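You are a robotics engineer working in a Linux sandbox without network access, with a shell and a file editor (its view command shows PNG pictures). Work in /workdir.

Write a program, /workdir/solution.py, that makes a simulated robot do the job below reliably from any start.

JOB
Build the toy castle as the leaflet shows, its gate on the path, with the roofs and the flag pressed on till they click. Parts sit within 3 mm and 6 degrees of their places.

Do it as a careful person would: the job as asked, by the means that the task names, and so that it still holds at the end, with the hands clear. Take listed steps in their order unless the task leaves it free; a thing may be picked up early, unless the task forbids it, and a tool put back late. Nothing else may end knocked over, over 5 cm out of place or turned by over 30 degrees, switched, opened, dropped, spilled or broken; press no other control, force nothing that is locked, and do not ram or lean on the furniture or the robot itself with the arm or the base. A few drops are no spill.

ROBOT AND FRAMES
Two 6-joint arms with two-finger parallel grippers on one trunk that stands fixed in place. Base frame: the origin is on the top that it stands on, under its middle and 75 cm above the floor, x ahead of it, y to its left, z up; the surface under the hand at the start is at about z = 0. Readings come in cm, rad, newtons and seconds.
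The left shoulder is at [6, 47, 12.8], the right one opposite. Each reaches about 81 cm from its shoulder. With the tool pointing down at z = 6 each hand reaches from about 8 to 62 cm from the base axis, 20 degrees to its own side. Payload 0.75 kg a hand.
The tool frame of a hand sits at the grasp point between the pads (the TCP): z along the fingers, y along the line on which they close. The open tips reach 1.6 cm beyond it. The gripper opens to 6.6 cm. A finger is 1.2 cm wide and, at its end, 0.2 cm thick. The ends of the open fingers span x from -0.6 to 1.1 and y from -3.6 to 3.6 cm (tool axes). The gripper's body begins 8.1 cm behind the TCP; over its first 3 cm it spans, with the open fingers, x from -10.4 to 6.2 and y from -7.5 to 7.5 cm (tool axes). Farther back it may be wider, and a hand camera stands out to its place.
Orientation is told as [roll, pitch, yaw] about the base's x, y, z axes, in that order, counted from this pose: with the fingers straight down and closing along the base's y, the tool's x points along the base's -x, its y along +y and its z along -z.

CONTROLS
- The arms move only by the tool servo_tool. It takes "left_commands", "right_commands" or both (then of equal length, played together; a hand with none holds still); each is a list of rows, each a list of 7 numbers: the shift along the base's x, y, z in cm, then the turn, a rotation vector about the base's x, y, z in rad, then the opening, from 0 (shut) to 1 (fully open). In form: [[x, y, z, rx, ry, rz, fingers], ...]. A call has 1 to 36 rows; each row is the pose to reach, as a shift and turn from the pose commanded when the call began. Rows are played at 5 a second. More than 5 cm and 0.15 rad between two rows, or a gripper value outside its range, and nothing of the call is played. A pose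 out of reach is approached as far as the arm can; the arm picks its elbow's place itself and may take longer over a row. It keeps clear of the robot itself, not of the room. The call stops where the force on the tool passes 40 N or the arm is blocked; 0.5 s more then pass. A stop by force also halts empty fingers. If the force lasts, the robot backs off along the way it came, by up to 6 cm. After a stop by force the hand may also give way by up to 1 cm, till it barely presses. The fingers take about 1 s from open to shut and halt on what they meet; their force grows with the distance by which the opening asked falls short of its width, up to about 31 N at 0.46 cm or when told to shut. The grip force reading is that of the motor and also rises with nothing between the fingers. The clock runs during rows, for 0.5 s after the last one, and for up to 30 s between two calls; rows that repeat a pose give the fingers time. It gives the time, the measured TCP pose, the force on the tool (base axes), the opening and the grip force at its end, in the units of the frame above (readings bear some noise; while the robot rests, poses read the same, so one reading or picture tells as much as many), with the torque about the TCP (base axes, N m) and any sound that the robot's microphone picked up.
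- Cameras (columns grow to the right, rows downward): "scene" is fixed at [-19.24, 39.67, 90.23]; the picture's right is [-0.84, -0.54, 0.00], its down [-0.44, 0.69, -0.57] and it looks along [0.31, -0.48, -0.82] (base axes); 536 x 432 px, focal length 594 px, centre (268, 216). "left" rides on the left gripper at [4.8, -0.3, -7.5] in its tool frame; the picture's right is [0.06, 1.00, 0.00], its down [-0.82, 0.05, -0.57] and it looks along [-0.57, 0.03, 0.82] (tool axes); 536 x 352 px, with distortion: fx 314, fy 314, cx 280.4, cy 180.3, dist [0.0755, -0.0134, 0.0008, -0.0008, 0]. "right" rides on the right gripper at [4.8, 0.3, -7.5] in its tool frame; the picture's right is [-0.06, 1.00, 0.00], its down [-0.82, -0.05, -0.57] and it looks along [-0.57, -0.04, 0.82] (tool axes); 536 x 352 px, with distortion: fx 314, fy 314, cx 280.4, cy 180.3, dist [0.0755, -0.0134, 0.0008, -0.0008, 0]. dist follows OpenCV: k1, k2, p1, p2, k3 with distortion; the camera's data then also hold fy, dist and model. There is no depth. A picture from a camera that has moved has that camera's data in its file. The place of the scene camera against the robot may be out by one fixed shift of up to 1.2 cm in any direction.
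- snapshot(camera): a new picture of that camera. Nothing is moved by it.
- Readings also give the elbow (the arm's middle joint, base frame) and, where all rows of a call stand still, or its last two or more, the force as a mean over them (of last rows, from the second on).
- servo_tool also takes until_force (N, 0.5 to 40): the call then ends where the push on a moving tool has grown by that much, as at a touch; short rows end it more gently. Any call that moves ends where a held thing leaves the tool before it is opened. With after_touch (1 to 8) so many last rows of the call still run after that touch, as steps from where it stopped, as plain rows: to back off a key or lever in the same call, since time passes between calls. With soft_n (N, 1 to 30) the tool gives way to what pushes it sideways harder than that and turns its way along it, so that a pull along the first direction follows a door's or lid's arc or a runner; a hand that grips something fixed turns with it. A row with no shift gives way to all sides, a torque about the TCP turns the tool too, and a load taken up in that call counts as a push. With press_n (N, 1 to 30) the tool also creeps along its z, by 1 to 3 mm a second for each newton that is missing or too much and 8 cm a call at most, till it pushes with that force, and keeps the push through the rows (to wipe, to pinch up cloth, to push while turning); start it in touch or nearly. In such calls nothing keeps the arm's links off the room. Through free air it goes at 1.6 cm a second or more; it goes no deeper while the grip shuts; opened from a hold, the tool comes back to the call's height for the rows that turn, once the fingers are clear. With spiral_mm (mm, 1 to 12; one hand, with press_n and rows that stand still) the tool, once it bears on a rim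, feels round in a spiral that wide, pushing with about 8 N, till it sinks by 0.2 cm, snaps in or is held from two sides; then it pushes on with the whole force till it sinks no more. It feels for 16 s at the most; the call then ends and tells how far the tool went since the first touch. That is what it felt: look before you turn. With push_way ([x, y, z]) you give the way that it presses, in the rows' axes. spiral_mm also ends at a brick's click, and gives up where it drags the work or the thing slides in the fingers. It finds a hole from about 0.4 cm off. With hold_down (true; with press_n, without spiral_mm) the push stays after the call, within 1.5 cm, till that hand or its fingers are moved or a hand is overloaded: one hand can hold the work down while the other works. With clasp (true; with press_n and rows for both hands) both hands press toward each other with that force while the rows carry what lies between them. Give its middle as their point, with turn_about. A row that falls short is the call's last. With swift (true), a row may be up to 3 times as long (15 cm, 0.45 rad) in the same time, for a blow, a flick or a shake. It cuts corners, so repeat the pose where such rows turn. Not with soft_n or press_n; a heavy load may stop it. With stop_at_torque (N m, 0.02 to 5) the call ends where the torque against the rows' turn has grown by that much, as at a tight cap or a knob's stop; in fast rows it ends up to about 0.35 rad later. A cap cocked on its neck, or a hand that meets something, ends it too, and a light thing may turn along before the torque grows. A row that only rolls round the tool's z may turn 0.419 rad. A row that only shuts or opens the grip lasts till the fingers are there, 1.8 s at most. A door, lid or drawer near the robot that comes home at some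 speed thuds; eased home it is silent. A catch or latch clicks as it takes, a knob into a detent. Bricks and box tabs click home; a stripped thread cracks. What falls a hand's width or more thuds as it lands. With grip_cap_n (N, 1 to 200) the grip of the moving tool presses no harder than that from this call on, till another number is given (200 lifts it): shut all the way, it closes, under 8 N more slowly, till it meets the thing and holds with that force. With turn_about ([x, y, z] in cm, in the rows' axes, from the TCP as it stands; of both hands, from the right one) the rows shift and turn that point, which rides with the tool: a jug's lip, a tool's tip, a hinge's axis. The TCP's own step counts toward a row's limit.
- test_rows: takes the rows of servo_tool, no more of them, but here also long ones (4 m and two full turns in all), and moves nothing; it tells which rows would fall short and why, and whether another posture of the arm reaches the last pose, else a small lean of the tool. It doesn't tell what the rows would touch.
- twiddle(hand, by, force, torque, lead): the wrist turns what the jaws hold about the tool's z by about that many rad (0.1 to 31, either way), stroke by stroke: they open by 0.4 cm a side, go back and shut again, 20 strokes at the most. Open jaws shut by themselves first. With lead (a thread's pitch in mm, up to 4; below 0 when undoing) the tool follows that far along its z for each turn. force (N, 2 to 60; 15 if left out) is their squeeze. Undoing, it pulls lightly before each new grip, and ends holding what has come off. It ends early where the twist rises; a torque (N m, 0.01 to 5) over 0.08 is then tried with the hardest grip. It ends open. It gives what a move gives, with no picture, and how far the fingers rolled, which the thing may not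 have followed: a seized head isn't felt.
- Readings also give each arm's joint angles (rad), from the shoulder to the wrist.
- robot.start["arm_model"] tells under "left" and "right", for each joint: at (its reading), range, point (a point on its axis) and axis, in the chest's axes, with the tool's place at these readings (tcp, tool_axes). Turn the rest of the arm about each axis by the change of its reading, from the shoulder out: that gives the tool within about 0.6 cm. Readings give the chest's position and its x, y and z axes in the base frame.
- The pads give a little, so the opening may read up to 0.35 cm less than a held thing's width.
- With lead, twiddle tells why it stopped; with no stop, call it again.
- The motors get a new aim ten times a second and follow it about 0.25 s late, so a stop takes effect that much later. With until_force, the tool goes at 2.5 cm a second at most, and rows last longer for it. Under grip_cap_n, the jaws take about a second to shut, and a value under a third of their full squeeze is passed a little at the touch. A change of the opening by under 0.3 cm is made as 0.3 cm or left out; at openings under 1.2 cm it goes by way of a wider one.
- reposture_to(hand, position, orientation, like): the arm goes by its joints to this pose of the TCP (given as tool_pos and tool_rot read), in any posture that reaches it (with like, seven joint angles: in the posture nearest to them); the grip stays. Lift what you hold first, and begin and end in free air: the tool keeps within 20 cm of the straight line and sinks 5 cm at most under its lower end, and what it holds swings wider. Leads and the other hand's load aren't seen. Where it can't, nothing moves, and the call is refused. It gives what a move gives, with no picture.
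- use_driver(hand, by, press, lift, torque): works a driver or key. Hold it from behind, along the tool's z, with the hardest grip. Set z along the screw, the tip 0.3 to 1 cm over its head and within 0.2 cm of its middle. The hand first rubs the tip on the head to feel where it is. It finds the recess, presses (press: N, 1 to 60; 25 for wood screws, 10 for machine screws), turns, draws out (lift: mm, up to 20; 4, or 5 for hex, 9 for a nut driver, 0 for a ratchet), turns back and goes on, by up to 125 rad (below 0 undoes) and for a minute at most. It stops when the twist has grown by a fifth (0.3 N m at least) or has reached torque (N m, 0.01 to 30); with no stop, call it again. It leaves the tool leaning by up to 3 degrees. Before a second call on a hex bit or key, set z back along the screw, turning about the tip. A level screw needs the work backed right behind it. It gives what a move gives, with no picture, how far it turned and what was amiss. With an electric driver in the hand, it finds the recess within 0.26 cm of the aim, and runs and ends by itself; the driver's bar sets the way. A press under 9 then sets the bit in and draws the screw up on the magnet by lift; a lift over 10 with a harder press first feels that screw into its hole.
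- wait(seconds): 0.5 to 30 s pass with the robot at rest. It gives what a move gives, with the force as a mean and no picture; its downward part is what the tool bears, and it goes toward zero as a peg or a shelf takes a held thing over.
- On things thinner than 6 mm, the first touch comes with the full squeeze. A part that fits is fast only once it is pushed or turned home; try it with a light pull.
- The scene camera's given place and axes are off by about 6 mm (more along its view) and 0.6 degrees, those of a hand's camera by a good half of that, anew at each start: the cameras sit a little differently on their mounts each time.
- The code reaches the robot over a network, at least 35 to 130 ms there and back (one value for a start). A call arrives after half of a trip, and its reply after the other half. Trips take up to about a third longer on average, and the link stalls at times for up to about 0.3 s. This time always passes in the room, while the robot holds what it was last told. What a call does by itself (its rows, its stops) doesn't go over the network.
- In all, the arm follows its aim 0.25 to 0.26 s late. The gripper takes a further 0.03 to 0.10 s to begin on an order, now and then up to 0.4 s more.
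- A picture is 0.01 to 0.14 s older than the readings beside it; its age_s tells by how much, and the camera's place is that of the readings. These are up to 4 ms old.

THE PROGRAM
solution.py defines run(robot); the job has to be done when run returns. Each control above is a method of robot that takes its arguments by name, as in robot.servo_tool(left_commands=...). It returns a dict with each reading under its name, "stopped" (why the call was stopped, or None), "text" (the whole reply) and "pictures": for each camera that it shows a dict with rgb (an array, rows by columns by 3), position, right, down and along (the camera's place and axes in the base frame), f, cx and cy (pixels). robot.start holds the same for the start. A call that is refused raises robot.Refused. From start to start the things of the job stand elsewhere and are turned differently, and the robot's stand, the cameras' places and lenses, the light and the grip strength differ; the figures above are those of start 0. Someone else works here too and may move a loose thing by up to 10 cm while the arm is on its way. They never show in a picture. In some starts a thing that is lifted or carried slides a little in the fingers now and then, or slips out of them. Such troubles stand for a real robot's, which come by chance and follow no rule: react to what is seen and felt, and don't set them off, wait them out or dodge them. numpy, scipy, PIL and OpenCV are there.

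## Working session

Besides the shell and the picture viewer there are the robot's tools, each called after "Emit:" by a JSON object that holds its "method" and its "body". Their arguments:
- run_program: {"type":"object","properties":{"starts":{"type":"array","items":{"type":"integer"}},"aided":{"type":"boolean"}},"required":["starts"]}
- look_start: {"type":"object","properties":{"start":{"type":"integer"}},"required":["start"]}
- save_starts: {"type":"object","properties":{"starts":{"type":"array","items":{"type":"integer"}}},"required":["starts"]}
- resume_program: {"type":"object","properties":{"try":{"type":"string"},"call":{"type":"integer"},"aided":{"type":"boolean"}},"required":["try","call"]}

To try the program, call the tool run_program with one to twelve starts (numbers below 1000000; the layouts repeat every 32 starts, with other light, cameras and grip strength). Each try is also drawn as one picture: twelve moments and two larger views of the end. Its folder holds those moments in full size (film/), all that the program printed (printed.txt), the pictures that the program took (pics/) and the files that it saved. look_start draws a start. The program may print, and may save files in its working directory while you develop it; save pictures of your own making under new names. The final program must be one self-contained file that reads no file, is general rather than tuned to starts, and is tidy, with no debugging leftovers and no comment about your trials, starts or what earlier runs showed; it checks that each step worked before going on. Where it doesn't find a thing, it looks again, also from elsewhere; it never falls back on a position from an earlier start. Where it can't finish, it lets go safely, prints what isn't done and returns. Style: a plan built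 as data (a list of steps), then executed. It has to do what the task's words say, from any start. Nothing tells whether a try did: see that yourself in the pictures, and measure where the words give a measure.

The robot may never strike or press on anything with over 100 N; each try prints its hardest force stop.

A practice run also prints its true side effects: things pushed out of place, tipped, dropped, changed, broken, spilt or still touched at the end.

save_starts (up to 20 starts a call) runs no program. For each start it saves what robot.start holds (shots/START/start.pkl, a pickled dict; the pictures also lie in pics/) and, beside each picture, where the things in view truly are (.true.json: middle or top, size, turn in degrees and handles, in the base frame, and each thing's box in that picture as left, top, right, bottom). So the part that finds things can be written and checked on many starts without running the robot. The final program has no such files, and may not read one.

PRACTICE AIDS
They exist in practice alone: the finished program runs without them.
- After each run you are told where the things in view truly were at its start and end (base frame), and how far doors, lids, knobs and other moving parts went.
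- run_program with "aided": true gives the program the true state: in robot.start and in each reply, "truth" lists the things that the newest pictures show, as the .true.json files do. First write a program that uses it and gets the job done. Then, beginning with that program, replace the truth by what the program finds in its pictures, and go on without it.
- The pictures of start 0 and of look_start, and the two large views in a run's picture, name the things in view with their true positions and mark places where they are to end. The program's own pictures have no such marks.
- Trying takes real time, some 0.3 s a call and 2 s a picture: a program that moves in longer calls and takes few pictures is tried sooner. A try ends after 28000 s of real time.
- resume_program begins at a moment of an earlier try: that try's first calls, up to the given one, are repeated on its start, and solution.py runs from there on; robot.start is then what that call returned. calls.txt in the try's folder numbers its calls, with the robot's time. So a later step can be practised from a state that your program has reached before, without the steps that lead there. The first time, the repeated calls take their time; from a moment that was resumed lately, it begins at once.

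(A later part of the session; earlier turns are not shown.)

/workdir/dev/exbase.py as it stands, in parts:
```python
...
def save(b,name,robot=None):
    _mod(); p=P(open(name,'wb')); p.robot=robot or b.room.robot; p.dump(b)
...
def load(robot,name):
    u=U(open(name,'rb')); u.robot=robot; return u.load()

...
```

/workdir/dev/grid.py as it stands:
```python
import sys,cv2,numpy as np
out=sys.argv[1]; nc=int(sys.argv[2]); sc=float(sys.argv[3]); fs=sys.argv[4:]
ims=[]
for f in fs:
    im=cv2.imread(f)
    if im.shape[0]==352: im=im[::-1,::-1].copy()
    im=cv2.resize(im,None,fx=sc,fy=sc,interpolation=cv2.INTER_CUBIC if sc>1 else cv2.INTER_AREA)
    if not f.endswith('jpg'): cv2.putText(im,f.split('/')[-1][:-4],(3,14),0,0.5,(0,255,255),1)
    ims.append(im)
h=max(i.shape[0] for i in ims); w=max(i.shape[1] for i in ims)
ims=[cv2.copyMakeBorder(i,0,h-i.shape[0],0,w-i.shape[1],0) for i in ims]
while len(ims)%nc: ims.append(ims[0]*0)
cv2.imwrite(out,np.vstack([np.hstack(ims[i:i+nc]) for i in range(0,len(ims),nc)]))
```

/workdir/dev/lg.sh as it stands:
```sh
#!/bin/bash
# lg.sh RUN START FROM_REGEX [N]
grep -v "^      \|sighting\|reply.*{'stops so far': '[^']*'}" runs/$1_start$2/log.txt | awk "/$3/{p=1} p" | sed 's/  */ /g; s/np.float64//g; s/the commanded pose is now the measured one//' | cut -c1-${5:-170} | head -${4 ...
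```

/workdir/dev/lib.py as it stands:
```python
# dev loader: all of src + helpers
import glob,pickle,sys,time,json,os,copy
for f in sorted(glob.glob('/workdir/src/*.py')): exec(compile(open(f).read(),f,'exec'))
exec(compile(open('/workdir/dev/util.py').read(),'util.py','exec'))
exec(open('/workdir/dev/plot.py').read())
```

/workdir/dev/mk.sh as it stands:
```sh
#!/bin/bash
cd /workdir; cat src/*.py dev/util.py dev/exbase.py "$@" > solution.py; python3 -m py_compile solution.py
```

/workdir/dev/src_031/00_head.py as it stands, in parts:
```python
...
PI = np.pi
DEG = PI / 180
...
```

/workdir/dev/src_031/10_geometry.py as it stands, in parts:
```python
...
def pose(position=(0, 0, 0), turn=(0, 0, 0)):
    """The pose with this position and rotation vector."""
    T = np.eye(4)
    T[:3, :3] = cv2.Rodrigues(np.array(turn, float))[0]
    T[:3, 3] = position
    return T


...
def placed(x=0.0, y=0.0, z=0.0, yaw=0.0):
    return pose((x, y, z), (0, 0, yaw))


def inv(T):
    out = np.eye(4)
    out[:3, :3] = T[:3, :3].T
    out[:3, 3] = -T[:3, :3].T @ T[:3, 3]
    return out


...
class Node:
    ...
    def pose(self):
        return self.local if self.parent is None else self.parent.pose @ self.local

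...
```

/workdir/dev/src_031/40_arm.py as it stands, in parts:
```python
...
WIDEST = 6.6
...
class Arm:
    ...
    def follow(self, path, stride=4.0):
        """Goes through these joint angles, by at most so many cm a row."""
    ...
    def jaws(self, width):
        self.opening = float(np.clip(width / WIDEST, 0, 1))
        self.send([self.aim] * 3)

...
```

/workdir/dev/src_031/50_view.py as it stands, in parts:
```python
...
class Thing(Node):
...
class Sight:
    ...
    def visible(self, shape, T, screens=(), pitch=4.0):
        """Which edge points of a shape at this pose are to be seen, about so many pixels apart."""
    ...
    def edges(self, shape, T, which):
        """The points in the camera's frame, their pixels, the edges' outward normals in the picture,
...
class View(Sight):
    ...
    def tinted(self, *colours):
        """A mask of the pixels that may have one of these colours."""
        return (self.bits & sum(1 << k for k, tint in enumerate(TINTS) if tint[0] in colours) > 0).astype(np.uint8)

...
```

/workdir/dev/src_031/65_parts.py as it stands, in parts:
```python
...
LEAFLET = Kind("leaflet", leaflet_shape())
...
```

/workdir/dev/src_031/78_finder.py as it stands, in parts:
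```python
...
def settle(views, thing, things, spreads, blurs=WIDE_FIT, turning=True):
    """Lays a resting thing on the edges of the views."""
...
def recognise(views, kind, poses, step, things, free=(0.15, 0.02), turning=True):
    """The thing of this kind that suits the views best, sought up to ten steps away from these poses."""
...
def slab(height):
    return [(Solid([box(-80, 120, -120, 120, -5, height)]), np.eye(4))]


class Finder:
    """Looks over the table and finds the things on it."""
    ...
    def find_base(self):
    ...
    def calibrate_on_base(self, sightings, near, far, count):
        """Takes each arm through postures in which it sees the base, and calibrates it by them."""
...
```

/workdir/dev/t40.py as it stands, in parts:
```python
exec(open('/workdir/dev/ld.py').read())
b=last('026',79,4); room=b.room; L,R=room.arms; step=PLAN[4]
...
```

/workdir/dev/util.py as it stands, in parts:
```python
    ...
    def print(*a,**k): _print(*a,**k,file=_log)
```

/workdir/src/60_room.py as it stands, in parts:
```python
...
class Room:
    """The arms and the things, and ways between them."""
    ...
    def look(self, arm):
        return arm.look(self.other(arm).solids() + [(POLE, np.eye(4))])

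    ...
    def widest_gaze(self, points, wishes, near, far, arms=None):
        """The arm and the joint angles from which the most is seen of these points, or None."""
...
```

```bash
cd /workdir && dev/lg.sh 034 4 "leaflet" 34 130; cat dev/ld.py | cut -c1-220; cat src/65_parts.py | sed -n 1,113p | cut -c1-170
```

```text
 note [52. 7.] 0.71 lead inf leaflet [ 52.34 7.09 0.01 0.37 1.09 -89.19] views 6
 misfits [1.3 1.9 1.9 2. 1.3 1.1 2.5 1.6 2.4 2.8 1.3 1.8 1.2 1. 0.3 1.2]
 note [ 28. -34.] 0.72 lead 143 board [ 28. -35.64 0.06 0.42 -0.47 -95.99] views 23
 note [ 46. -32.] 0.32 lead 3 short tower [ 42.68 -34.51 2.04 18. 88.65 29.91] views 25
 note [ 52. -28.] 0.00 lead inf None None views 26
 note [ 58. -30.] 0.00 lead inf None None views 27
 note [ 58. -24.] 0.00 lead inf None None views 28
 note [ 62. -19.] 0.00 lead inf None None views 29
 note [ 64. -26.] 0.00 lead inf None None views 30
 note [ 52. -19.] 0.00 lead inf None None views 31
 note [ 54. -35.] 0.24 lead 3 tall tower [ 51.85 -36.1 -0.03 3.99 0.53 18.75] views 32
 note [ 64. -34.] 0.20 lead 2 tall tower [ 55.98 -35.13 2.16 17.18 89.51 30.66] views 33
 note [34. 10.] 0.88 lead 170 short tower [ 33.05 9.25 0.02 0.64 0.42 -179.07] views 33
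 note [24. 17.] 0.88 lead 54 tall tower [ 23.74 16.19 -0.06 -0.23 -0.04 113.59] views 34
 note [ 58. -16.] 0.00 lead inf None None views 35
 note [ 46. -26.] 0.23 lead 1 short tower [ 46.86 -23.1 2.2 47.07 92.14 -87.47] views 36
 note [ 47. -18.] 0.25 lead 0 short tower [ 48.29 -23.34 2.17 -85.26 41.37 53.14] views 37
 note [22. 32.] 0.80 lead inf red roof [21.69 32.2 -0.04 -0.31 0.09 47.57] views 37
 note [15. 14.] 0.83 lead inf dark roof [14.7 14.4 -0.01 -0.07 0.02 9.47] views 37
 note [ 9. 22.] 0.76 lead inf dark roof [ 8.95 22.72 -0.01 0.17 -0.13 28.43] views 38
 note [ 23. -31.] 0.81 lead inf wall [ 23.4 -31.31 0.92 0.31 0.25 -95.99] views 40
 note [ 28. -32.] 0.80 lead inf wall [ 28.38 -31.87 0.95 0.11 -0.15 -96.09] views 40
 note [ 26. -21.] 0.91 lead inf gate [ 24.1 -19.8 -0. -0.07 -0.33 152.89] views 40
 note [ 31. -43.] 0.80 lead inf portcullis [ 31.2 -42.63 0.91 1.44 -1.14 -95.37] views 40
 note [ 37. -20.] 0.79 lead inf flag [ 33.18 -19.01 0.75 79.28 61.58 50.16] views 41
SAVED 0 t 237.0 cpu 49 things 13
===== tall tower pick left 1.0 [ -0.02 0.03 9.64 -148.44 85.7 19.54]
 [0] t247 spot 0.87 0.84 [-0.1 0.16 -0.06 0.17 0.09 -0.32]
 [1] t250 spot 0.84 0.81 [ 0.03 -0.07 0.03 -0.15 -0.15 -0.37]
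 gripped 4.32 4.4 [-0.01 -0.03 -0.05 -0.24 0.15 0.06] 32.9
 put 0.3 0.0
 [2] t276 watch [0.85 0.94 0.94] [-0.09 0.26 -0.21 1.57 0.76 -0.08]
 sunk 0.1 False
 [5] t294 seated tall tower 0.85 0.11 [-0.03 -0.01 0.11 -0.09 0.21 0.23]
exec(open('/workdir/dev/lib.py').read()); exec(open('/workdir/dev/exbase.py').read())
import re
def last(run,st,n=None):
    fs=sorted(glob.glob(f'/workdir/runs/{run}_start{st}/s[0-9]*.pkl'),key=lambda f:int(re.findall(r's(\d+)\.pkl',f)[0]))
    return load(None,fs[-1] if n is None else fs[n])
def pic_list(run,st): return sorted((os.path.basename(f)[:-4] for f in glob.glob(f'/workdir/runs/{run}_start{st}/pics/*.png') if 'scene' not in f),key=lambda s:int(s.split('_')[0]))
def view_of(run,st,name,room,width=6.6):
    p=f'/workdir/runs/{run}_start{st}/pics/{name}'; pic=json.load(open(p+'.json')); pic=pic.get('camera',pic) if isinstance(pic.get('camera'),dict) else pic
    pic['rgb']=cv2.imread(p+'.png')[:,:,::-1].copy(); arm=[a for a in room.arms if a.side in name][0]
    arm.stand(arm.chain.joints(camera_pose(pic)@inv(arm.mount))); arm.width=width
    return View(pic,arm,[])


# ---------------------------------------------------------------- kinds of parts and their grips

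TIP = 1.6
FINGERTIP = PAD + TIP * Z
LEANS = np.array([*range(0, 360, 15), -52, 52]) * DEG


@dataclass
class Pinch:
    """Two opposite spots of a part; depths tell how far the fingertips may reach past them."""
    point: tuple
    axis: np.ndarray
    width: float
    cost: float = 0.0
    depths: tuple = (0.8,)


class Grips:
    """The poses of the tool, in a part's frame, in which the fingers hold it.

    Only the narrow grips are squaring: they turn the part square to fingers that close on it askew.
    """

    def __init__(self, shape, pinches):
        rows = []
        for pinch in pinches:
            down = -Z if abs(pinch.axis[2]) < 0.9 else Y
            for angle, flip, depth in itertools.product(LEANS, (-1, 1), pinch.depths):
                y, z = flip * pinch.axis, pose(turn=angle * pinch.axis)[:3, :3] @ down
                tool = frame(pinch.point, cross(y, z), y, z) @ pose((-PAD[0], 0, depth - TIP))
                rows.append((tool, pinch.width, pinch.cost + pinch.depths[0] - depth, PAD + (TIP - depth) * Z))
        tools, widths, costs, spots = map(np.array, zip(*rows))
        free = np.all([clearance(hand_clouds(backed(tools, by), widths + more), [(shape.bulk, np.eye(4))], 0.1) > 0.03
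                       for by, more in ((0, 0.7), (0.8, 1.4), (1.8, 1.4), (3.0, 1.4))], axis=0)
        self.tools, self.widths, self.costs, self.spots = tools[free], widths[free], costs[free], spots[free]
        self.squaring = self.widths < 2.4

    def span(self, which, askew=0.0):
        """How far the fingers are opened for these grips when the hand stands so much askew."""
        return np.minimum(self.widths[which] + 1.7 + 3.5 * askew, WIDEST)


def turns(count):
    return [placed(yaw=2 * PI * k / count) for k in range(count)]


class Kind:
    """A kind of thing.

    It is the same in each of its twin turns about z, and looks nearly the same in alike turns, or
    when turned over. It can rest with each of downs pointing down. The fingers hold it while they
    stand askew by up to play; if it is round, it may roll between them.
    """

    def __init__(self, name, shape, twins=1, alike=1, over=False, downs=(-Z,), pinches=(), play=0.8, rolls=False):
        self.name, self.shape, self.downs, self.pinches, self.play, self.rolls = name, shape, downs, pinches, play, rolls
        self.twins = turns(twins)
        flip = turned_about(np.eye(4), shape.solid.high[2] / 2 * Z, PI * X)
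        self.alike = [T @ F for F in [np.eye(4), flip][:1 + over] for T in turns(alike)]

    @cached_property
    def grips(self):
        return Grips(self.shape, self.pinches)

    @cached_property
    def rests(self):
        """For each way of resting, the poses that look different, with the middle over the origin."""
        rests = []
        for down in self.downs:
            T = pose(turn=unit(cross(down, -Z) + 1e-9 * X) * np.arccos(-unit(down)[2]))
            T = shifted(T, -np.r_[apply(T, self.shape.solid.middle)[:2], apply(T, self.shape.solid.corners)[:, 2].min()])
            count = sum(abs((T @ A @ B @ inv(T))[2, 2] - 1) < 1e-6 for A in self.alike for B in self.twins)
            rests.append([turn @ T for turn in turns(30)[:30 // count]])
        return rests


def tower_kind(name, height, windows):
    return Kind(name, tower_shape(height, windows), alike=6, over=True, downs=(-Z, Y), play=0.4, pinches=[
        Pinch((0, 0, z), axis, width, cost + more + 0.3 * (abs(axis[1]) < 0.9))
        for start, width, more in ((PI / 6, 4.4, 0.0), (0.0, 5.05, 2.0))
        for axis in ring(1, 0, 6, start)[:3] for z, cost in ((height - 1.6, 0.0), (2.2, 1.0))])


def roof_kind(name, shape):
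    return Kind(name, shape, twins=6, downs=(-Z, unit((0, 4.0, 2.5))), play=0.4, pinches=[
        Pinch(aside * cross(axis, Z) + height * Z, axis, 5.2, 2 * abs(aside), depths) for axis in ring(1, 0, 6, PI / 6)[:3]
        for aside, height, depths in ((0, 0.5, (0.3, 0.1)), (-0.9, 0.65, (0.1,)), (0.9, 0.65, (0.1,)))])


BASE, BOARD = Kind("base", base_shape(), alike=3), Kind("board", board_shape(), alike=2)
LEAFLET = Kind("leaflet", leaflet_shape())
TALL_TOWER, SHORT_TOWER = tower_kind("tall tower", 10.4, [4.3, 7.35]), tower_kind("short tower", 7.8, [4.3])
WALL = Kind("wall", wall_shape(), twins=2, over=True, downs=(Y, -Z), pinches=[
    *(Pinch((x, 0, 3.7), Y, 0.6, 0.15 * abs(x)) for x in (-3.8, -1.7, 0, 1.7, 3.8)),
    *(Pinch((x, 0, 2.65), Z, 5.3, 0.5, (0.8, 0.15)) for x in (-3.4, 0, 3.4))])
GATE = Kind("gate", gate_shape(), twins=2, downs=(-Z, Y, Z), pinches=[
    *(Pinch((x, 0, 4.8), Y, 1.6, 0.15 * abs(x)) for x in (-1.7, 0, 1.7)),
    *(Pinch((x, 0, 3.5), Y, 0.6, 1.0, (0.5,)) for x in (-4.0, 4.0)),
    *(Pinch((x, 0, 2.9), Z, 5.8, 0.5, (0.6,)) for x in (-1.9, 1.9)),
    *(Pinch((x, 0, 1.7), X, 3.5, 1.0, (0.5,)) for x in (-3.05, 3.05)),
    Pinch((0, 0, 4.8), Z, 2.0, 1.5, (0.6,))])
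PORTCULLIS = Kind("portcullis", portcullis_shape(), twins=2, over=True, downs=(Y,), pinches=[
    *(Pinch((0, 0, z), Y, 0.3, cost, (0.6,)) for z, cost in ((6.6, 0.0), (3.6, 1.0))),
    *(Pinch((0, 0, z), X, 3.4, 1.0, (0.6, 0.05)) for z in (6.6, 2.5))])
DARK_ROOF = roof_kind("dark roof", roof_shape("dark", top=4.9, crown=0.09))
RED_ROOF = roof_kind("red roof", roof_shape("red", top=4.2, crown=0.56, pin=0.21))
FLAG = Kind("flag", flag_shape(), downs=((0.08, 1, 0.05), (0.08, -1, 0.05), -Z), rolls=True, pinches=[
    *(Pinch((0, 0, 0.6), axis, 1.3, 0.2, (0.5, 0.3)) for axis in (X, Y)),
    *(Pinch((0, 0, 2.2), axis, 0.48, 0.0, (0.5, 0.25)) for axis in (X, Y)),
    Pinch((0, 0, 4.4), Y, 0.48, 1.0, (0.5,))])
SLOTS = {WALL: [placed(-3.9, y, 0.9) for y in (-5.0, 0.0, 5.0)], PORTCULLIS: [placed(6.5, 4.0, 0.9)]}
```

```bash
cd /workdir && ls runs/034_start4/pics/*.png | head -12 | xargs -n1 basename | tr '\n' ' '; rm -f view/a.png; python3 dev/grid.py view/a.png 4 0.62 $(ls runs/034_start4/pics/*.png | grep -v scene | sed -n '5,10p') $(ls runs/034_start4/pics/*scene*.png | head -1)  $(ls runs/034_start187/pics/*.png | grep -v scene | sed -n '5,13p')
```

```text
000_left.png 000_right.png 000_scene.png 009_left.png 013_right.png 017_left.png 019_left.png 022_left.png 026_right.png 028_right.png 031_right.png 035_left.png 
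```

View /workdir/view/a.png

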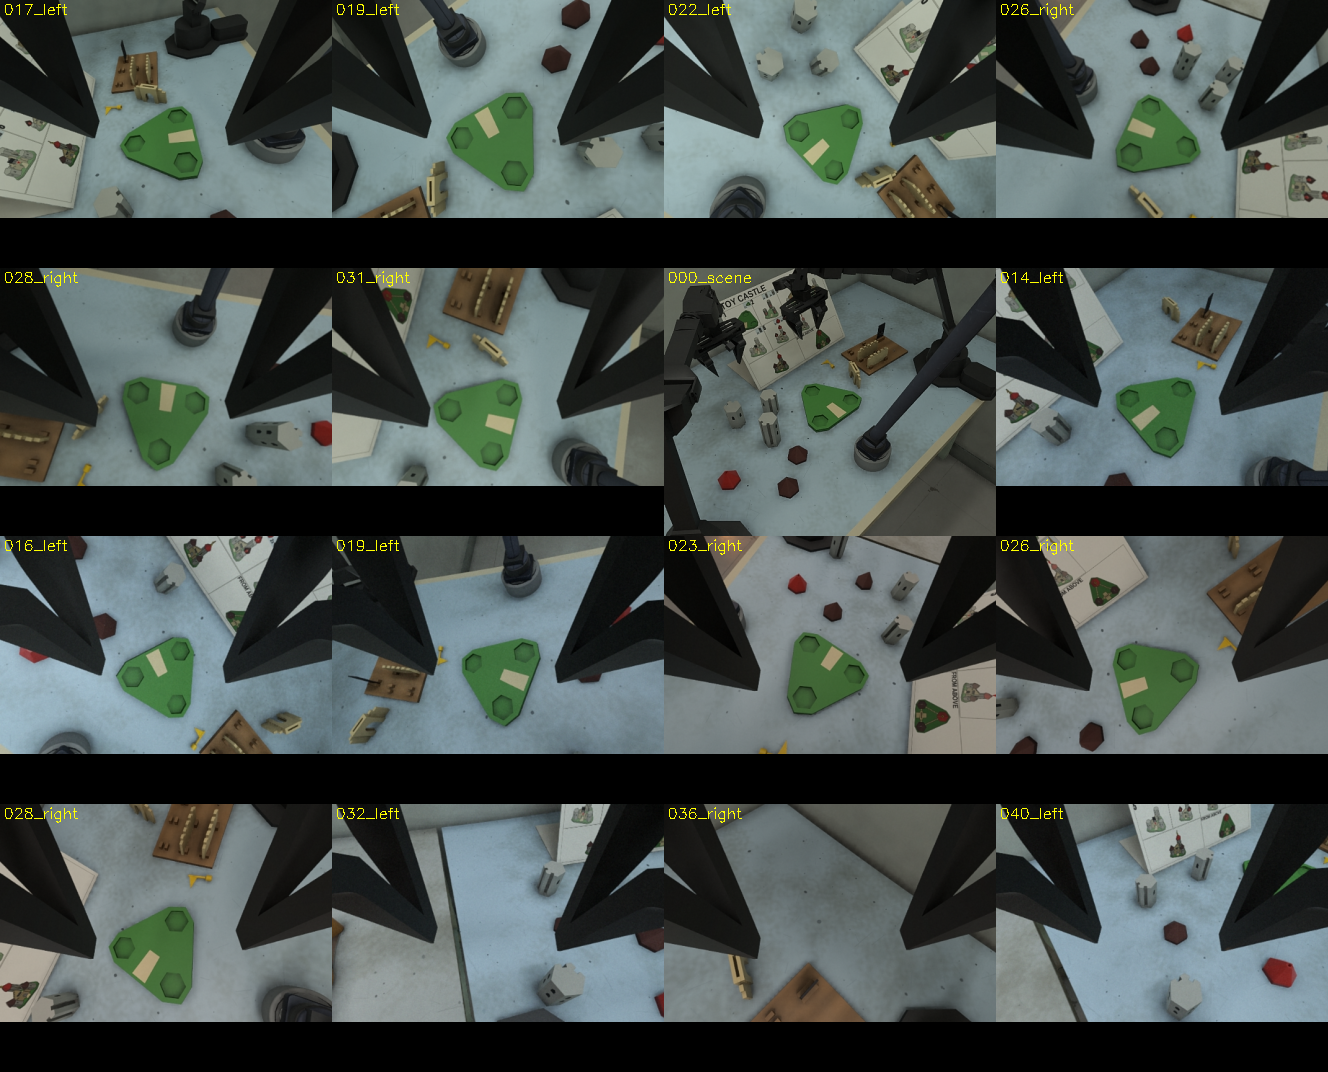

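```bash
cd /workdir && cat src/45_colour.py; sed -n 1,58p src/50_view.py | cut -c1-160; grep -h "lead inf leaflet" runs/02[67]*/log.txt runs/03[14]*/log.txt | awk '{print}' | sed 's/  */ /g' | cut -c1-90 | head -40
```

```text
# ---------------------------------------------------------------- colours
# A tint is told against the table's, as log(red / green) and log(blue / green). It runs from one
# such pair to another with some spread, and between two logs of brightness. Shade deepens a tint.

TINTS = [
    ("table", (0.0, 0.01), (0.01, -0.015), 0.017, (-0.9, 0.5)),
    ("grey", (0.02, -0.085), (0.10, -0.10), 0.022, (-1.3, 0.3)),
    ("grey", (0.08, -0.16), (0.03, -0.28), 0.03, (-2.1, -0.8)),
    ("green", (-0.27, -0.48), (-0.46, -0.8), 0.07, (-1.8, 0.1)),
    ("tan", (0.14, -0.28), (0.29, -0.58), 0.035, (-1.5, 0.4)),
    ("tan", (0.16, -0.55), (0.24, -0.78), 0.04, (-2.0, -0.9)),
    ("brown", (0.31, -0.26), (0.38, -0.42), 0.03, (-1.5, 0.0)),
    ("dark", (0.44, -0.11), (0.57, -0.15), 0.05, (-2.0, -0.7)),
    ("red", (0.75, -0.09), (1.35, -0.22), 0.09, (-1.7, 0.1)),
    ("yellow", (0.27, -0.8), (0.45, -1.7), 0.09, (-1.2, 0.3)),
    ("black", (0.02, -0.02), (0.14, -0.1), 0.05, (-5.0, -1.5)),
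]


def colour_bits(rgb, white):
    """For each pixel, one bit for each of the tints that it may be."""
    soft = cv2.GaussianBlur(rgb.astype(np.float32), (0, 0), 0.9) + 1
    red, green, blue = cv2.split(np.log(soft / np.float32(white)))
    a, b, light, noise = red - green, blue - green, (red + green + blue) / 3, (1.2 / soft[..., 1]) ** 2
    costs = []
    for _, (a0, b0), (a1, b1), spread, (dim, bright) in TINTS:
        along = np.clip(((a - a0) * (a1 - a0) + (b - b0) * (b1 - b0)) / ((a1 - a0) ** 2 + (b1 - b0) ** 2), 0, 1)
        off = ((a - a0 - along * (a1 - a0)) ** 2 + (b - b0 - along * (b1 - b0)) ** 2) / (spread ** 2 + noise)
        costs.append(off + ((light - np.clip(light, dim, bright)) / 0.15) ** 2)
    limit = np.minimum(np.min(costs, axis=0) + 2, 14)
    return sum((cost < limit).astype(np.uint16) << k for k, cost in enumerate(costs))


# ---------------------------------------------------------------- pictures

def camera_pose(picture):
    return squared(frame(picture["position"], picture["right"], picture["down"], picture["along"]))


def trust(shift, turn, T=np.eye(4)):
    """The weight of a pose that is known to these spreads, told in a frame in which it stands at T."""
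    weights = 1 / np.r_[np.broadcast_to(shift, 3), np.broadcast_to(turn, 3)] ** 2
    return adjoint(T).T @ np.diag(weights) @ adjoint(T)


class Thing(Node):
    def __init__(self, kind, local, parent=None):
        super().__init__(local, parent)
        self.kind, self.shape = kind, kind.shape


class Lens:
    """A camera's picture geometry, once the picture is freed of distortion."""

    def __init__(self, picture):
        self.f, self.centre = picture["f"], np.array([picture["cx"], picture["cy"]]) - 0.5
        self.size = np.array(picture["rgb"].shape[1::-1])
        given, plain = (np.array([[self.f, 0, self.centre[0]], [0, fy, self.centre[1]], [0, 0, 1]])
                        for fy in (picture.get("fy", self.f), self.f))
        self.maps = cv2.initUndistortRectifyMap(given, np.array(picture.get("dist", np.zeros(5))), None, plain,
                                                tuple(self.size), cv2.CV_32FC1)
        self.filled = cv2.remap(np.ones(self.size[::-1], np.uint8), *self.maps, cv2.INTER_NEAREST)

    def project(self, points):
        """Pixels of points that are told in the camera's frame."""
        return points[..., :2] / np.maximum(points[..., 2:], 0.3) * self.f + self.centre

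    def indices(self, pixels):
        return tuple(np.clip(pixels[..., k] + 0.5, 0, self.size[k] - 1).astype(np.intp) for k in (0, 1))

    def pick(self, image, pixels):
        u, v = self.indices(pixels)
        return image[v, u]

    def silhouette(self, solids):
        """A mask of these solids, whose poses are told in the camera's frame."""
        mask = np.zeros(self.size[::-1], np.uint8)
        for corners in (apply(T, piece) for solid, T in solids for piece in solid.pieces):
            if corners[:, 2].max() > 0.6:
                corners = clipped(corners, -Z, -0.5) if corners[:, 2].min() < 0.5 else corners
                cv2.fillConvexPoly(mask, cv2.convexHull(np.round(self.project(corners)).astype(np.int32)), 1)
        return mask

    def past_fingers(self, eye, width):
        """A mask of the pixels that the hand's own fingers leave free."""
        fingers = self.silhouette([(solid, inv(eye) @ T) for solid, T in gripper(width)[:2]])
        return cv2.erode(self.filled & ~fingers, np.ones((9, 9), np.uint8), borderValue=0)


 note [58. -9.] 0.71 lead inf leaflet [ 58.48 -8.96 0.1 -2.16 -0.44 -87.03] views 6
 note [57. -4.] 0.80 lead inf leaflet [ 56.65 -3.75 -0.01 0.4 0.55 -92.96] views 6
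 note [ 57. -12.] 0.69 lead inf leaflet [ 57.12 -11.86 0.13 -1.39 -0.56 -94.48] views 6
 note [ 56. -11.] 0.75 lead inf leaflet [ 55.5 -10.78 0.07 0.31 0.43 -83.49] views 6
 note [53. -4.] 0.79 lead inf leaflet [ 53.29 -4.41 0.23 0.12 0.38 -93.61] views 6
 note [56. 9.] 0.80 lead inf leaflet [ 55.92 8.54 0.12 -0.72 -0.6 -89.74] views 6
 note [ 57. -13.] 0.73 lead inf leaflet [ 56.66 -12.96 0.12 -1.36 0.43 -93.5 ] views 6
 note [ 59. -12.] 0.75 lead inf leaflet [ 59.47 -12. 0.12 -2. 1.16 -88.88] views 6
 note [ 55. -13.] 0.74 lead inf leaflet [ 54.52 -13.31 0.21 -1.82 1.11 -86.04] views 6
 note [ 57. -11.] 0.74 lead inf leaflet [ 56.77 -11.26 0.11 -0.71 -0.04 -87.64] views 6
 note [ 52. -14.] 0.76 lead inf leaflet [ 52.25 -14.39 0.17 -1.12 1.42 -89.67] views 6
 note [57. 1.] 0.76 lead inf leaflet [ 57.05 1.38 0.12 0.41 -0.42 -75.99] views 6
 note [53. -4.] 0.84 lead inf leaflet [ 52.93 -4.22 0.17 -1.52 1.23 -97.46] views 6
 note [59. 3.] 0.76 lead inf leaflet [ 58.93 2.8 -0. -0.81 1.63 -80.41] views 6
 note [ 57. -16.] 0.57 lead inf leaflet [ 57.48 -15.89 0.09 -0.94 -0.08 -84.06] views 6
 note [ 60. -10.] 0.73 lead inf leaflet [ 59.86 -9.86 0.15 -1.32 1.32 -87.07] views 6
 note [59. 4.] 0.79 lead inf leaflet [ 59.2 3.71 0.09 0.22 0.59 -96.93] views 6
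 note [51. -6.] 0.71 lead inf leaflet [ 50.88 -5.81 0.06 0.14 0.41 -92.92] views 6
 note [58. -9.] 0.79 lead inf leaflet [ 58.35 -8.63 0.15 -1.12 1.05 -85.68] views 6
 note [56. -5.] 0.78 lead inf leaflet [ 55.82 -4.52 0.16 -1.33 1.44 -88.75] views 6
 note [53. -4.] 0.81 lead inf leaflet [ 53.18 -4.46 0.11 -0.49 1.17 -93.55] views 6
 note [ 56. -12.] 0.72 lead inf leaflet [ 55.97 -12.48 -0.21 -1.6 1.65 -92.97] views 6
 note [51. -6.] 0.59 lead inf leaflet [ 50.91 -5.71 0.04 0.7 0.61 -93.53] views 6
 note [60. -4.] 0.75 lead inf leaflet [ 60.23 -4.25 0.18 -1.34 0.99 -94.2 ] views 6
 note [54. 7.] 0.80 lead inf leaflet [ 54.04 7.38 0.18 -0.12 0.66 -96.6 ] views 6
 note [58. -4.] 0.72 lead inf leaflet [ 58.19 -4.23 0.22 -2.04 -1.55 -91.49] views 6
 note [ 50. -13.] 0.64 lead inf leaflet [ 50.33 -13.19 -0.03 0.78 -0.78 -85.3 ] views 6
 note [ 59. -11.] 0.78 lead inf leaflet [ 59.34 -10.66 -0.08 -1.28 1.37 -98.85] views 6
 note [58. 3.] 0.78 lead inf leaflet [ 58.15 2.79 0.21 -1.2 1.33 -93.25] views 6
 note [48. -4.] 0.78 lead inf leaflet [ 47.83 -3.69 0.19 -2.05 1.47 -90.07] views 6
 note [59. -1.] 0.78 lead inf leaflet [ 59.47 -1.26 0.08 -0.34 -0.62 -90.42] views 6
 note [54. -5.] 0.76 lead inf leaflet [ 54.13 -4.8 0.01 -1.47 0.25 -81.98] views 6
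 note [ 50. -15.] 0.80 lead inf leaflet [ 50.39 -15.44 0. 0.31 0.24 -92.68] views 6
 note [52. 7.] 0.71 lead inf leaflet [ 52.34 7.09 0.01 0.37 1.09 -89.19] views 6
 note [53. -2.] 0.71 lead inf leaflet [ 53.49 -1.92 0.15 -0.08 0.03 -93.72] views 6
 note [ 57. -13.] 0.74 lead inf leaflet [ 56.56 -12.95 -0. 0.15 0.32 -93.39] views 6
```

```bash
cd /workdir && cat > dev/ex51.py <<'E'
def run(robot):
    room=Room(robot); F=Finder(room); sightings=[]
    for arm in room.arms:
        arm.jaws(WIDEST)
        if arm.hand.pose[2, 3] < 27:
            arm.follow([arm.q - (0, 0.3, 0, 0, 0, 0)])
    room.things, room.unseen = [], slab(27)
    F.find_base(); F.calibrate_on_base(sightings,40,50,3)
    for arm,ys in zip(room.arms,(range(-12,33,4),range(-40,5,4))):
        points=np.array([(x+z/2,y,z) for x in (40,48) for y in ys for z in (0,8)])
        g=room.widest_gaze(points,np.ones(len(points)),42,58,[arm]); print(g is not None)
        if g: F.look(*g)
    save(F,'F.pkl',robot)
E
dev/mk.sh dev/ex51.py
```

```text
(no output)
```

Emit:
{"method": "run_program", "body": {"starts": [4,187,182,186,184,188]}}

```text
start 4: the program ran to its end; ended at 67 s after 30 calls; force stops 0; side effects: none; picture: runs/035_start4/film.png
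truly, at the start (base frame, cm): castle base middle [24.1, -4.9, 0.7], turned -93.0 degrees; short tower middle [36.6, 19.7, 3.9], turned -10.0 degrees; short tower middle [33.0, 9.4, 3.9], turned -179.0 degrees; tall tower middle [23.7, 16.3, 5.2], turned 114.0 degrees; castle wall middle [23.9, -31.2, 3.6], turned -95.0 degrees; castle wall middle [28.9, -31.7, 3.6], turned -95.0 degrees; gate wall middle [24.4, -19.7, 2.9], turned -27.0 degrees; portcullis middle [31.7, -42.4, 4.6], turned -95.0 degrees; tower roof middle [14.7, 14.5, 2.5], turned -110.0 degrees; tower roof middle [9.0, 22.8, 2.5], turned 89.0 degrees; tower roof middle [21.6, 32.4, 2.5], turned -132.0 degrees; toy flag middle [36.4, -18.4, 0.4], turned 72.0 degrees; leaflet middle [52.5, -14.1, 13.3], turned -89.0 degrees; slotted board middle [28.5, -35.6, 1.2], turned -95.0 degrees
truly, at the end (base frame, cm): castle base middle [24.1, -4.9, 0.7], turned -93.0 degrees; short tower middle [36.6, 19.7, 3.9], turned -10.0 degrees; short tower middle [33.0, 9.4, 3.9], turned -179.0 degrees; tall tower middle [23.7, 16.3, 5.2], turned 114.0 degrees; castle wall middle [23.9, -31.2, 3.6], turned -95.0 degrees; castle wall middle [28.9, -31.7, 3.6], turned -95.0 degrees; gate wall middle [24.4, -19.7, 2.9], turned -27.0 degrees; portcullis middle [31.7, -42.4, 4.6], turned -95.0 degrees; tower roof middle [14.7, 14.5, 2.5], turned -110.0 degrees; tower roof middle [9.0, 22.8, 2.5], turned 89.0 degrees; tower roof middle [21.6, 32.4, 2.5], turned -132.0 degrees; toy flag middle [36.4, -18.4, 0.4], turned 72.0 degrees; slotted board middle [28.5, -35.6, 1.2], turned -95.0 degrees; leaflet middle [52.5, -14.1, 13.3], turned -89.0 degrees

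start 187: the program ran to its end; ended at 57 s after 28 calls; force stops 0; side effects: none; picture: runs/035_start187/film.png
truly, at the start (base frame, cm): castle base middle [25.5, -4.8, 0.7], turned 164.0 degrees; short tower middle [41.1, 13.5, 3.9], turned -172.0 degrees; short tower middle [42.0, 31.2, 3.9], turned 112.0 degrees; tall tower middle [18.4, 40.4, 5.2], turned -37.0 degrees; castle wall middle [22.2, -30.7, 3.6], turned -91.0 degrees; castle wall middle [27.2, -30.8, 3.6], turned -91.0 degrees; gate wall middle [41.7, -36.0, 2.9], turned 155.0 degrees; portcullis middle [30.9, -41.3, 4.6], turned -91.0 degrees; tower roof middle [23.8, 15.0, 2.5], turned -140.0 degrees; tower roof middle [30.3, 31.2, 2.5], turned -153.0 degrees; tower roof middle [11.4, 20.1, 2.5], turned -139.0 degrees; toy flag middle [22.0, -20.5, 0.4], turned 93.0 degrees; slotted board middle [27.2, -34.7, 1.2], turned -91.0 degrees; leaflet middle [57.8, 3.8, 13.3], turned -93.0 degrees
truly, at the end (base frame, cm): castle base middle [25.5, -4.8, 0.7], turned 164.0 degrees; short tower middle [41.1, 13.5, 3.9], turned -172.0 degrees; short tower middle [42.0, 31.2, 3.9], turned 112.0 degrees; tall tower middle [18.4, 40.4, 5.2], turned -37.0 degrees; castle wall middle [22.2, -30.7, 3.6], turned -91.0 degrees; castle wall middle [27.2, -30.8, 3.6], turned -91.0 degrees; gate wall middle [41.7, -36.0, 2.9], turned 155.0 degrees; tower roof middle [23.8, 15.0, 2.5], turned -140.0 degrees; tower roof middle [30.3, 31.2, 2.5], turned -153.0 degrees; tower roof middle [11.4, 20.1, 2.5], turned -139.0 degrees; toy flag middle [22.0, -20.5, 0.4], turned 93.0 degrees; slotted board middle [27.2, -34.7, 1.2], turned -91.0 degrees

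start 182: the program ran to its end; ended at 63 s after 29 calls; force stops 0; side effects: none; picture: runs/035_start182/film.png
truly, at the start (base frame, cm): castle base middle [20.8, -1.8, 0.7], turned -100.0 degrees; short tower middle [39.6, 25.6, 3.9], turned 54.0 degrees; short tower middle [50.0, 28.4, 3.9], turned 134.0 degrees; tall tower middle [31.0, 24.2, 5.2], turned -14.0 degrees; castle wall middle [21.7, -29.1, 3.6], turned -84.0 degrees; castle wall middle [26.7, -28.6, 3.6], turned -84.0 degrees; gate wall middle [8.1, -33.2, 2.9], turned 137.0 degrees; tower roof middle [26.6, 31.5, 2.5], turned -1.0 degrees; tower roof middle [7.9, 14.7, 2.5], turned 103.0 degrees; tower roof middle [16.9, 20.8, 2.5], turned -45.0 degrees; toy flag middle [24.6, -17.2, 0.4], turned -47.0 degrees; leaflet middle [51.1, -8.7, 13.3], turned -92.0 degrees; slotted board middle [27.1, -32.5, 1.2], turned -84.0 degrees
truly, at the end (base frame, cm): castle base middle [20.8, -1.8, 0.7], turned -100.0 degrees; short tower middle [39.6, 25.6, 3.9], turned 54.0 degrees; short tower middle [50.0, 28.4, 3.9], turned 134.0 degrees; tall tower middle [31.0, 24.2, 5.2], turned -14.0 degrees; castle wall middle [21.7, -29.1, 3.6], turned -84.0 degrees; castle wall middle [26.7, -28.6, 3.6], turned -84.0 degrees; gate wall middle [8.1, -33.2, 2.9], turned 137.0 degrees; portcullis middle [31.6, -38.6, 4.6], turned -84.0 degrees; tower roof middle [26.6, 31.5, 2.5], turned -1.0 degrees; tower roof middle [7.9, 14.7, 2.5], turned 103.0 degrees; tower roof middle [16.9, 20.8, 2.5], turned -45.0 degrees; toy flag middle [24.6, -17.2, 0.4], turned -47.0 degrees; slotted board middle [27.1, -32.5, 1.2], turned -84.0 degrees

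start 186: the program ran to its end; ended at 62 s after 30 calls; force stops 0; side effects: none; picture: runs/035_start186/film.png
truly, at the start (base frame, cm): castle base middle [26.6, -0.5, 0.7], turned 0.0 degrees; short tower middle [15.3, 32.1, 3.9], turned 86.0 degrees; short tower middle [49.4, 24.4, 3.9], turned 102.0 degrees; tall tower middle [11.4, 10.2, 5.2], turned 20.0 degrees; castle wall middle [19.7, -33.1, 3.6], turned -87.0 degrees; castle wall middle [24.7, -32.8, 3.6], turned -87.0 degrees; gate wall middle [7.2, -11.2, 2.9], turned -164.0 degrees; portcullis middle [29.1, -43.0, 4.6], turned -87.0 degrees; tower roof middle [37.5, 25.2, 2.5], turned 85.0 degrees; tower roof middle [22.8, 16.8, 2.5], turned 155.0 degrees; tower roof middle [22.9, 26.9, 2.5], turned 84.0 degrees; leaflet middle [49.8, -16.7, 13.3], turned -86.0 degrees; slotted board middle [24.9, -36.7, 1.2], turned -87.0 degrees
truly, at the end (base frame, cm): castle base middle [26.6, -0.5, 0.7], turned 0.0 degrees; short tower middle [15.3, 32.1, 3.9], turned 86.0 degrees; short tower middle [49.4, 24.4, 3.9], turned 102.0 degrees; tall tower middle [11.4, 10.2, 5.2], turned 20.0 degrees; castle wall middle [19.7, -33.1, 3.6], turned -87.0 degrees; castle wall middle [24.7, -32.8, 3.6], turned -87.0 degrees; gate wall middle [7.2, -11.2, 2.9], turned -164.0 degrees; portcullis middle [29.1, -43.0, 4.6], turned -87.0 degrees; tower roof middle [37.5, 25.2, 2.5], turned 85.0 degrees; tower roof middle [22.8, 16.8, 2.5], turned 155.0 degrees; tower roof middle [22.9, 26.9, 2.5], turned 84.0 degrees; toy flag middle [27.9, -38.4, 1.3], turned -150.0 degrees; slotted board middle [24.9, -36.7, 1.2], turned -87.0 degrees; leaflet middle [49.8, -16.7, 13.3], turned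 -86.0 degrees

start 184: the program ran to its end; ended at 60 s after 29 calls; force stops 0; side effects: none; picture: runs/035_start184/film.png
truly, at the start (base frame, cm): castle base middle [20.4, 3.5, 0.7], turned -154.0 degrees; short tower middle [42.2, 34.8, 3.9], turned 118.0 degrees; short tower middle [30.9, 37.8, 3.9], turned -64.0 degrees; tall tower middle [22.7, 38.0, 5.2], turned -63.0 degrees; castle wall middle [20.3, -24.4, 3.6], turned -92.0 degrees; castle wall middle [25.3, -24.6, 3.6], turned -92.0 degrees; gate wall middle [9.0, -17.6, 2.9], turned 56.0 degrees; portcullis middle [28.8, -35.1, 4.6], turned -92.0 degrees; tower roof middle [-2.4, 14.4, 2.5], turned 45.0 degrees; tower roof middle [16.6, 26.6, 2.5], turned -33.0 degrees; tower roof middle [27.2, 22.0, 2.5], turned -3.0 degrees; toy flag middle [41.3, -18.9, 0.4], turned 178.0 degrees; slotted board middle [25.2, -28.5, 1.2], turned -92.0 degrees
truly, at the end (base frame, cm): castle base middle [20.4, 3.5, 0.7], turned -154.0 degrees; short tower middle [42.2, 34.8, 3.9], turned 118.0 degrees; short tower middle [30.9, 37.8, 3.9], turned -64.0 degrees; tall tower middle [22.7, 38.0, 5.2], turned -63.0 degrees; castle wall middle [20.3, -24.4, 3.6], turned -92.0 degrees; castle wall middle [25.3, -24.6, 3.6], turned -92.0 degrees; gate wall middle [9.0, -17.6, 2.9], turned 56.0 degrees; portcullis middle [28.8, -35.1, 4.6], turned -92.0 degrees; tower roof middle [-2.4, 14.4, 2.5], turned 45.0 degrees; tower roof middle [16.6, 26.6, 2.5], turned -33.0 degrees; tower roof middle [27.2, 22.0, 2.5], turned -3.0 degrees; toy flag middle [41.3, -18.9, 0.4], turned 178.0 degrees; slotted board middle [25.2, -28.5, 1.2], turned -92.0 degrees

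start 188: the program ran to its end; ended at 64 s after 30 calls; force stops 0; side effects: none; picture: runs/035_start188/film.png
truly, at the start (base frame, cm): castle base middle [21.8, 4.4, 0.7], turned 0.0 degrees; short tower middle [22.4, 33.0, 3.9], turned 86.0 degrees; short tower middle [-0.2, 26.5, 3.9], turned 61.0 degrees; tall tower middle [28.9, 25.2, 5.2], turned 82.0 degrees; castle wall middle [11.6, -21.5, 3.6], turned -95.0 degrees; castle wall middle [16.5, -21.9, 3.6], turned -95.0 degrees; gate wall middle [30.7, -18.4, 2.9], turned 98.0 degrees; portcullis middle [19.4, -32.7, 4.6], turned -95.0 degrees; tower roof middle [17.1, 23.5, 2.5], turned -57.0 degrees; tower roof middle [41.4, 35.5, 2.5], turned -12.0 degrees; tower roof middle [21.0, 53.6, 2.5], turned 23.0 degrees; toy flag middle [24.9, -29.9, 0.8], turned 41.0 degrees; leaflet middle [47.9, -3.8, 13.3], turned -90.0 degrees; slotted board middle [16.2, -25.8, 1.2], turned -95.0 degrees
truly, at the end (base frame, cm): castle base middle [21.8, 4.4, 0.7], turned 0.0 degrees; short tower middle [22.4, 33.0, 3.9], turned 86.0 degrees; short tower middle [-0.2, 26.5, 3.9], turned 61.0 degrees; tall tower middle [28.9, 25.2, 5.2], turned 82.0 degrees; castle wall middle [11.6, -21.5, 3.6], turned -95.0 degrees; castle wall middle [16.5, -21.9, 3.6], turned -95.0 degrees; gate wall middle [30.7, -18.4, 2.9], turned 98.0 degrees; portcullis middle [19.4, -32.7, 4.6], turned -95.0 degrees; tower roof middle [17.1, 23.5, 2.5], turned -57.0 degrees; tower roof middle [41.4, 35.5, 2.5], turned -12.0 degrees; tower roof middle [21.0, 53.6, 2.5], turned 23.0 degrees; toy flag middle [24.9, -29.9, 0.8], turned 41.0 degrees
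```

```bash
cd /workdir && sed -n '/^def draw/,/^def [a-z_]*(.*):$/p' dev/util.py | head -20 | cut -c1-200; cat > dev/t60.py <<'E'
exec(open('/workdir/dev/ld.py').read())
TR={4:(52.5,-14.1,-89),187:(57.8,3.8,-93),182:(51.1,-8.7,-92),186:(49.8,-16.7,-86),188:(47.9,-3.8,-90),184:(55,0,-90)}
ims=[]
for st,(x,y,yaw) in TR.items():
    F=load(None,f'/workdir/runs/035_start{st}/F.pkl'); L=Thing(LEAFLET,placed(x,y,0,yaw*DEG))
    for v in F.views[-2:]:
        im=v.rgb[:,:,::-1].copy(); m=v.tinted('grey')>0; im2=im.copy(); im2[m]=im2[m]//2+np.array([0,0,120],np.uint8)
        w=v.visible(L.shape,L.pose,[],1.0); _,px,_,_=v.edges(L.shape,L.pose,w)
        for p in px: cv2.circle(im2,tuple(int(round(c)) for c in p),1,(0,255,255),-1)
        cv2.putText(im2,str(st),(5,20),0,.7,(0,255,0),2); ims.append(cv2.resize(im2,None,fx=.66,fy=.66,interpolation=cv2.INTER_AREA))
cv2.imwrite('/workdir/view/a.png',np.vstack([np.hstack(ims[i:i+4]) for i in range(0,12,4)]))
E
python3 dev/t60.py
```

```text
def draw(view,things,S=3,crop=None,size=400,allthings=None,pad=8,gamma=1):
    im=cv2.resize(view.rgb,None,fx=S,fy=S,interpolation=cv2.INTER_CUBIC)[:,:,::-1].copy(); U=[]
    if gamma!=1: im=((im/255.)**gamma*255).astype(np.uint8)
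    for th in things:
        w=view.visible(th.shape,th.pose,solids_of(allthings or things,th))
        if len(w)<1: continue
        p,uv,n,ol=view.edges(th.shape,th.pose,w); d,st=view.nearest_edge(uv,n,ol,th.shape.colour,.7)
        if crop is not None and th in crop: U.append(uv)
        for u,dd,o in zip(uv,d,st):
            cv2.circle(im,tuple(np.round(((u+.5)*S-.5)*8).astype(int)),9,(255,255,0) if o>.08 and abs(dd)<1 else (255,0,255),-1,cv2.LINE_AA,3)
    if U:
        U=np.vstack(U); c=(U.min(0)+U.max(0))/2*S; r=(np.ptp(U,axis=0).max()/2+pad)*S
        im=cv2.warpAffine(im,np.array([[size/2/r,0,size/2-c[0]*size/2/r],[0,size/2/r,size/2-c[1]*size/2/r]]),(size,size),flags=cv2.INTER_AREA)
    elif crop is not None: im=np.zeros((size,size,3),np.uint8)
    else: im=cv2.resize(im,None,fx=size/im.shape[1],fy=size/im.shape[1],interpolation=cv2.INTER_AREA)
    return im[::-1,::-1].copy()
def montage(ims,nc,out='/workdir/view/a.png'):
```

View /workdir/view/a.png

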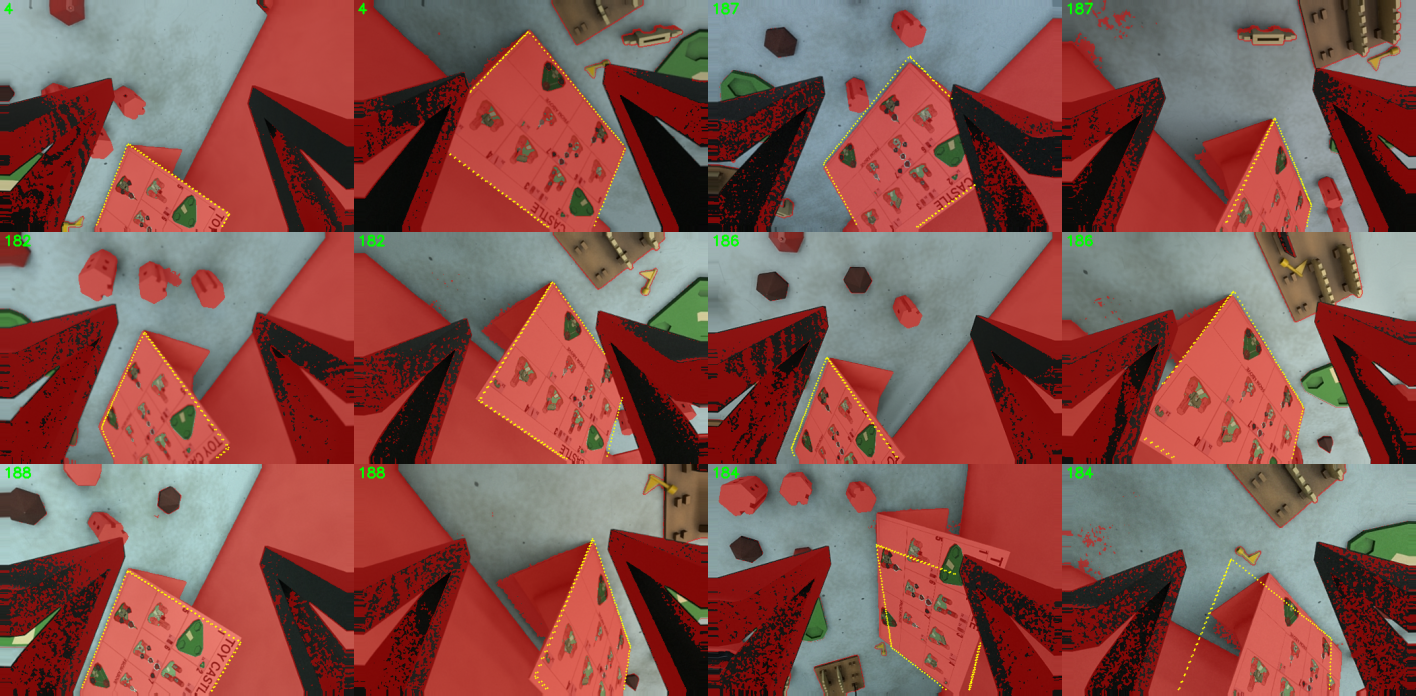

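```bash
cd /workdir && cat > dev/t61.py <<'E'
exec(open('/workdir/dev/ld.py').read())
TR={4:(52.5,-14.1,-89),187:(57.8,3.8,-93),182:(51.1,-8.7,-92),186:(49.8,-16.7,-86),188:(47.9,-3.8,-90),184:(55,0,-90)}
for st,(x,y,yaw) in TR.items():
    F=load(None,f'/workdir/runs/035_start{st}/F.pkl'); T=placed(x,y,0,yaw*DEG)
    for name,views in (('old',F.views[:-2]),('new',F.views),('only',F.views[-2:])):
        t0=time.time()
        poses = [[placed(55, y, 0, yaw - PI / 2) for yaw in np.arange(-5, 6) * 0.08] for y in (-24, -8, 8, 24)]
        fs=[recognise(views, LEAFLET, some, 1.3, []) for some in poses]
        tr=settle(views,Thing(LEAFLET,T),[],(1,.15,.02))
        print(st,name,' '.join(f'{f.merit:.2f}:{(inv(T)@f.thing.pose)[:2,3].round(1)}' for f in fs if f.thing),'true %.2f'%tr.merit,(inv(T)@tr.thing.pose)[:2,3].round(1),'%.1fs'%(time.time()-t0))
E
python3 dev/t61.py | sed 's/  */ /g'
```

```text
4 old 0.70:[ 0.2 -0.2] 0.70:[ 0.2 -0.2] 0.71:[-21.2 0.1] 0.50:[-28.1 0.2] true 0.70 [ 0.2 -0.2] 1.1s
4 new 0.68:[ 0.2 -0.3] 0.68:[ 0.2 -0.3] 0.55:[-10.7 -0. ] 0.34:[-27.2 1.7] true 0.68 [ 0.2 -0.3] 1.5s
4 only 0.63:[ 0.3 -0.2] 0.63:[ 0.3 -0.2] 0.48:[-10.5 0. ] 0.28:[-26.3 2.3] true 0.63 [ 0.3 -0.2] 0.5s
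187 old 0.50:[14.7 0.9] 0.78:[1.2 0.9] 0.78:[1.2 0.9] 0.54:[-10.2 0.9] true 0.78 [1.2 0.9] 1.1s
187 new 0.27:[16.4 1.2] 0.71:[1.2 0.8] 0.71:[1.2 0.8] 0.55:[-9.8 0.9] true 0.71 [1.2 0.8] 1.5s
187 only 0.30:[16.8 2.4] 0.61:[1.2 0.8] 0.61:[1.2 0.8] 0.51:[-10.1 1. ] true 0.61 [1.2 0.8] 0.5s
182 old 0.68:[ 6. -0.6] 0.70:[-0.1 -0.4] 0.60:[-5.4 -0.2] 0.42:[-21.4 -1.6] true 0.67 [-0. -0.4] 1.1s
182 new 0.60:[ 6. -0.3] 0.61:[ 6. -0.4] 0.48:[-4.8 -0.2] 0.36:[-21.4 -1.7] true 0.65 [-0.1 -0.3] 1.5s
182 only 0.39:[ 4.9 -0.3] 0.38:[ 4.7 -0.4] 0.37:[-6.4 0. ] 0.28:[-20. 0.1] true 0.52 [-0. -0.2] 0.5s
186 old 0.64:[-3.6 0.7] 0.65:[-3.1 0.7] 0.48:[-21.4 0.5] 0.32:[-28.5 5.3] true 0.65 [-0.7 0.8] 1.3s
186 new 0.72:[-0.6 0.6] 0.59:[-3.5 0.7] 0.52:[-12.9 0.6] 0.33:[-27.9 5.3] true 0.66 [-0.7 0.7] 1.7s
186 only 0.51:[2.3 0.5] 0.53:[1.8 0.5] 0.48:[-11.7 0.4] 0.32:[-28.6 5. ] true 0.65 [-0.7 0.5] 0.4s
188 old 0.52:[11. 0.2] 0.80:[-0.2 0.1] 0.80:[-0.2 0.1] 0.64:[-21.5 0.1] true 0.80 [-0.2 0.1] 1.1s
188 new 0.49:[11.2 0.2] 0.69:[-0.4 0.2] 0.68:[-0.5 0.2] 0.53:[-21.4 0.2] true 0.69 [-0.4 0.2] 1.6s
188 only 0.43:[12.2 0.2] 0.54:[-0.6 0.2] 0.51:[-2.4 0.2] 0.43:[-16.3 0.2] true 0.58 [-0.5 0.2] 0.5s
184 old 0.47:[13.4 -3.4] 0.74:[-1.7 -1.7] 0.77:[-7.4 -1. ] 0.69:[-14.7 -0.1] true 0.67 [ 0.4 -1.9] 1.0s
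184 new 0.33:[11.6 -2.1] 0.62:[-5.8 -1.3] 0.74:[-7.3 -1.2] 0.48:[-9.8 -1. ] true 0.44 [ 0.7 -1.3] 1.4s
184 only 0.37:[13.1 -0.8] 0.54:[-5.1 -1.4] 0.65:[-7.2 -1.2] 0.32:[-11.9 -1.6] true 0.34 [-0.7 -0.6] 0.5s
```

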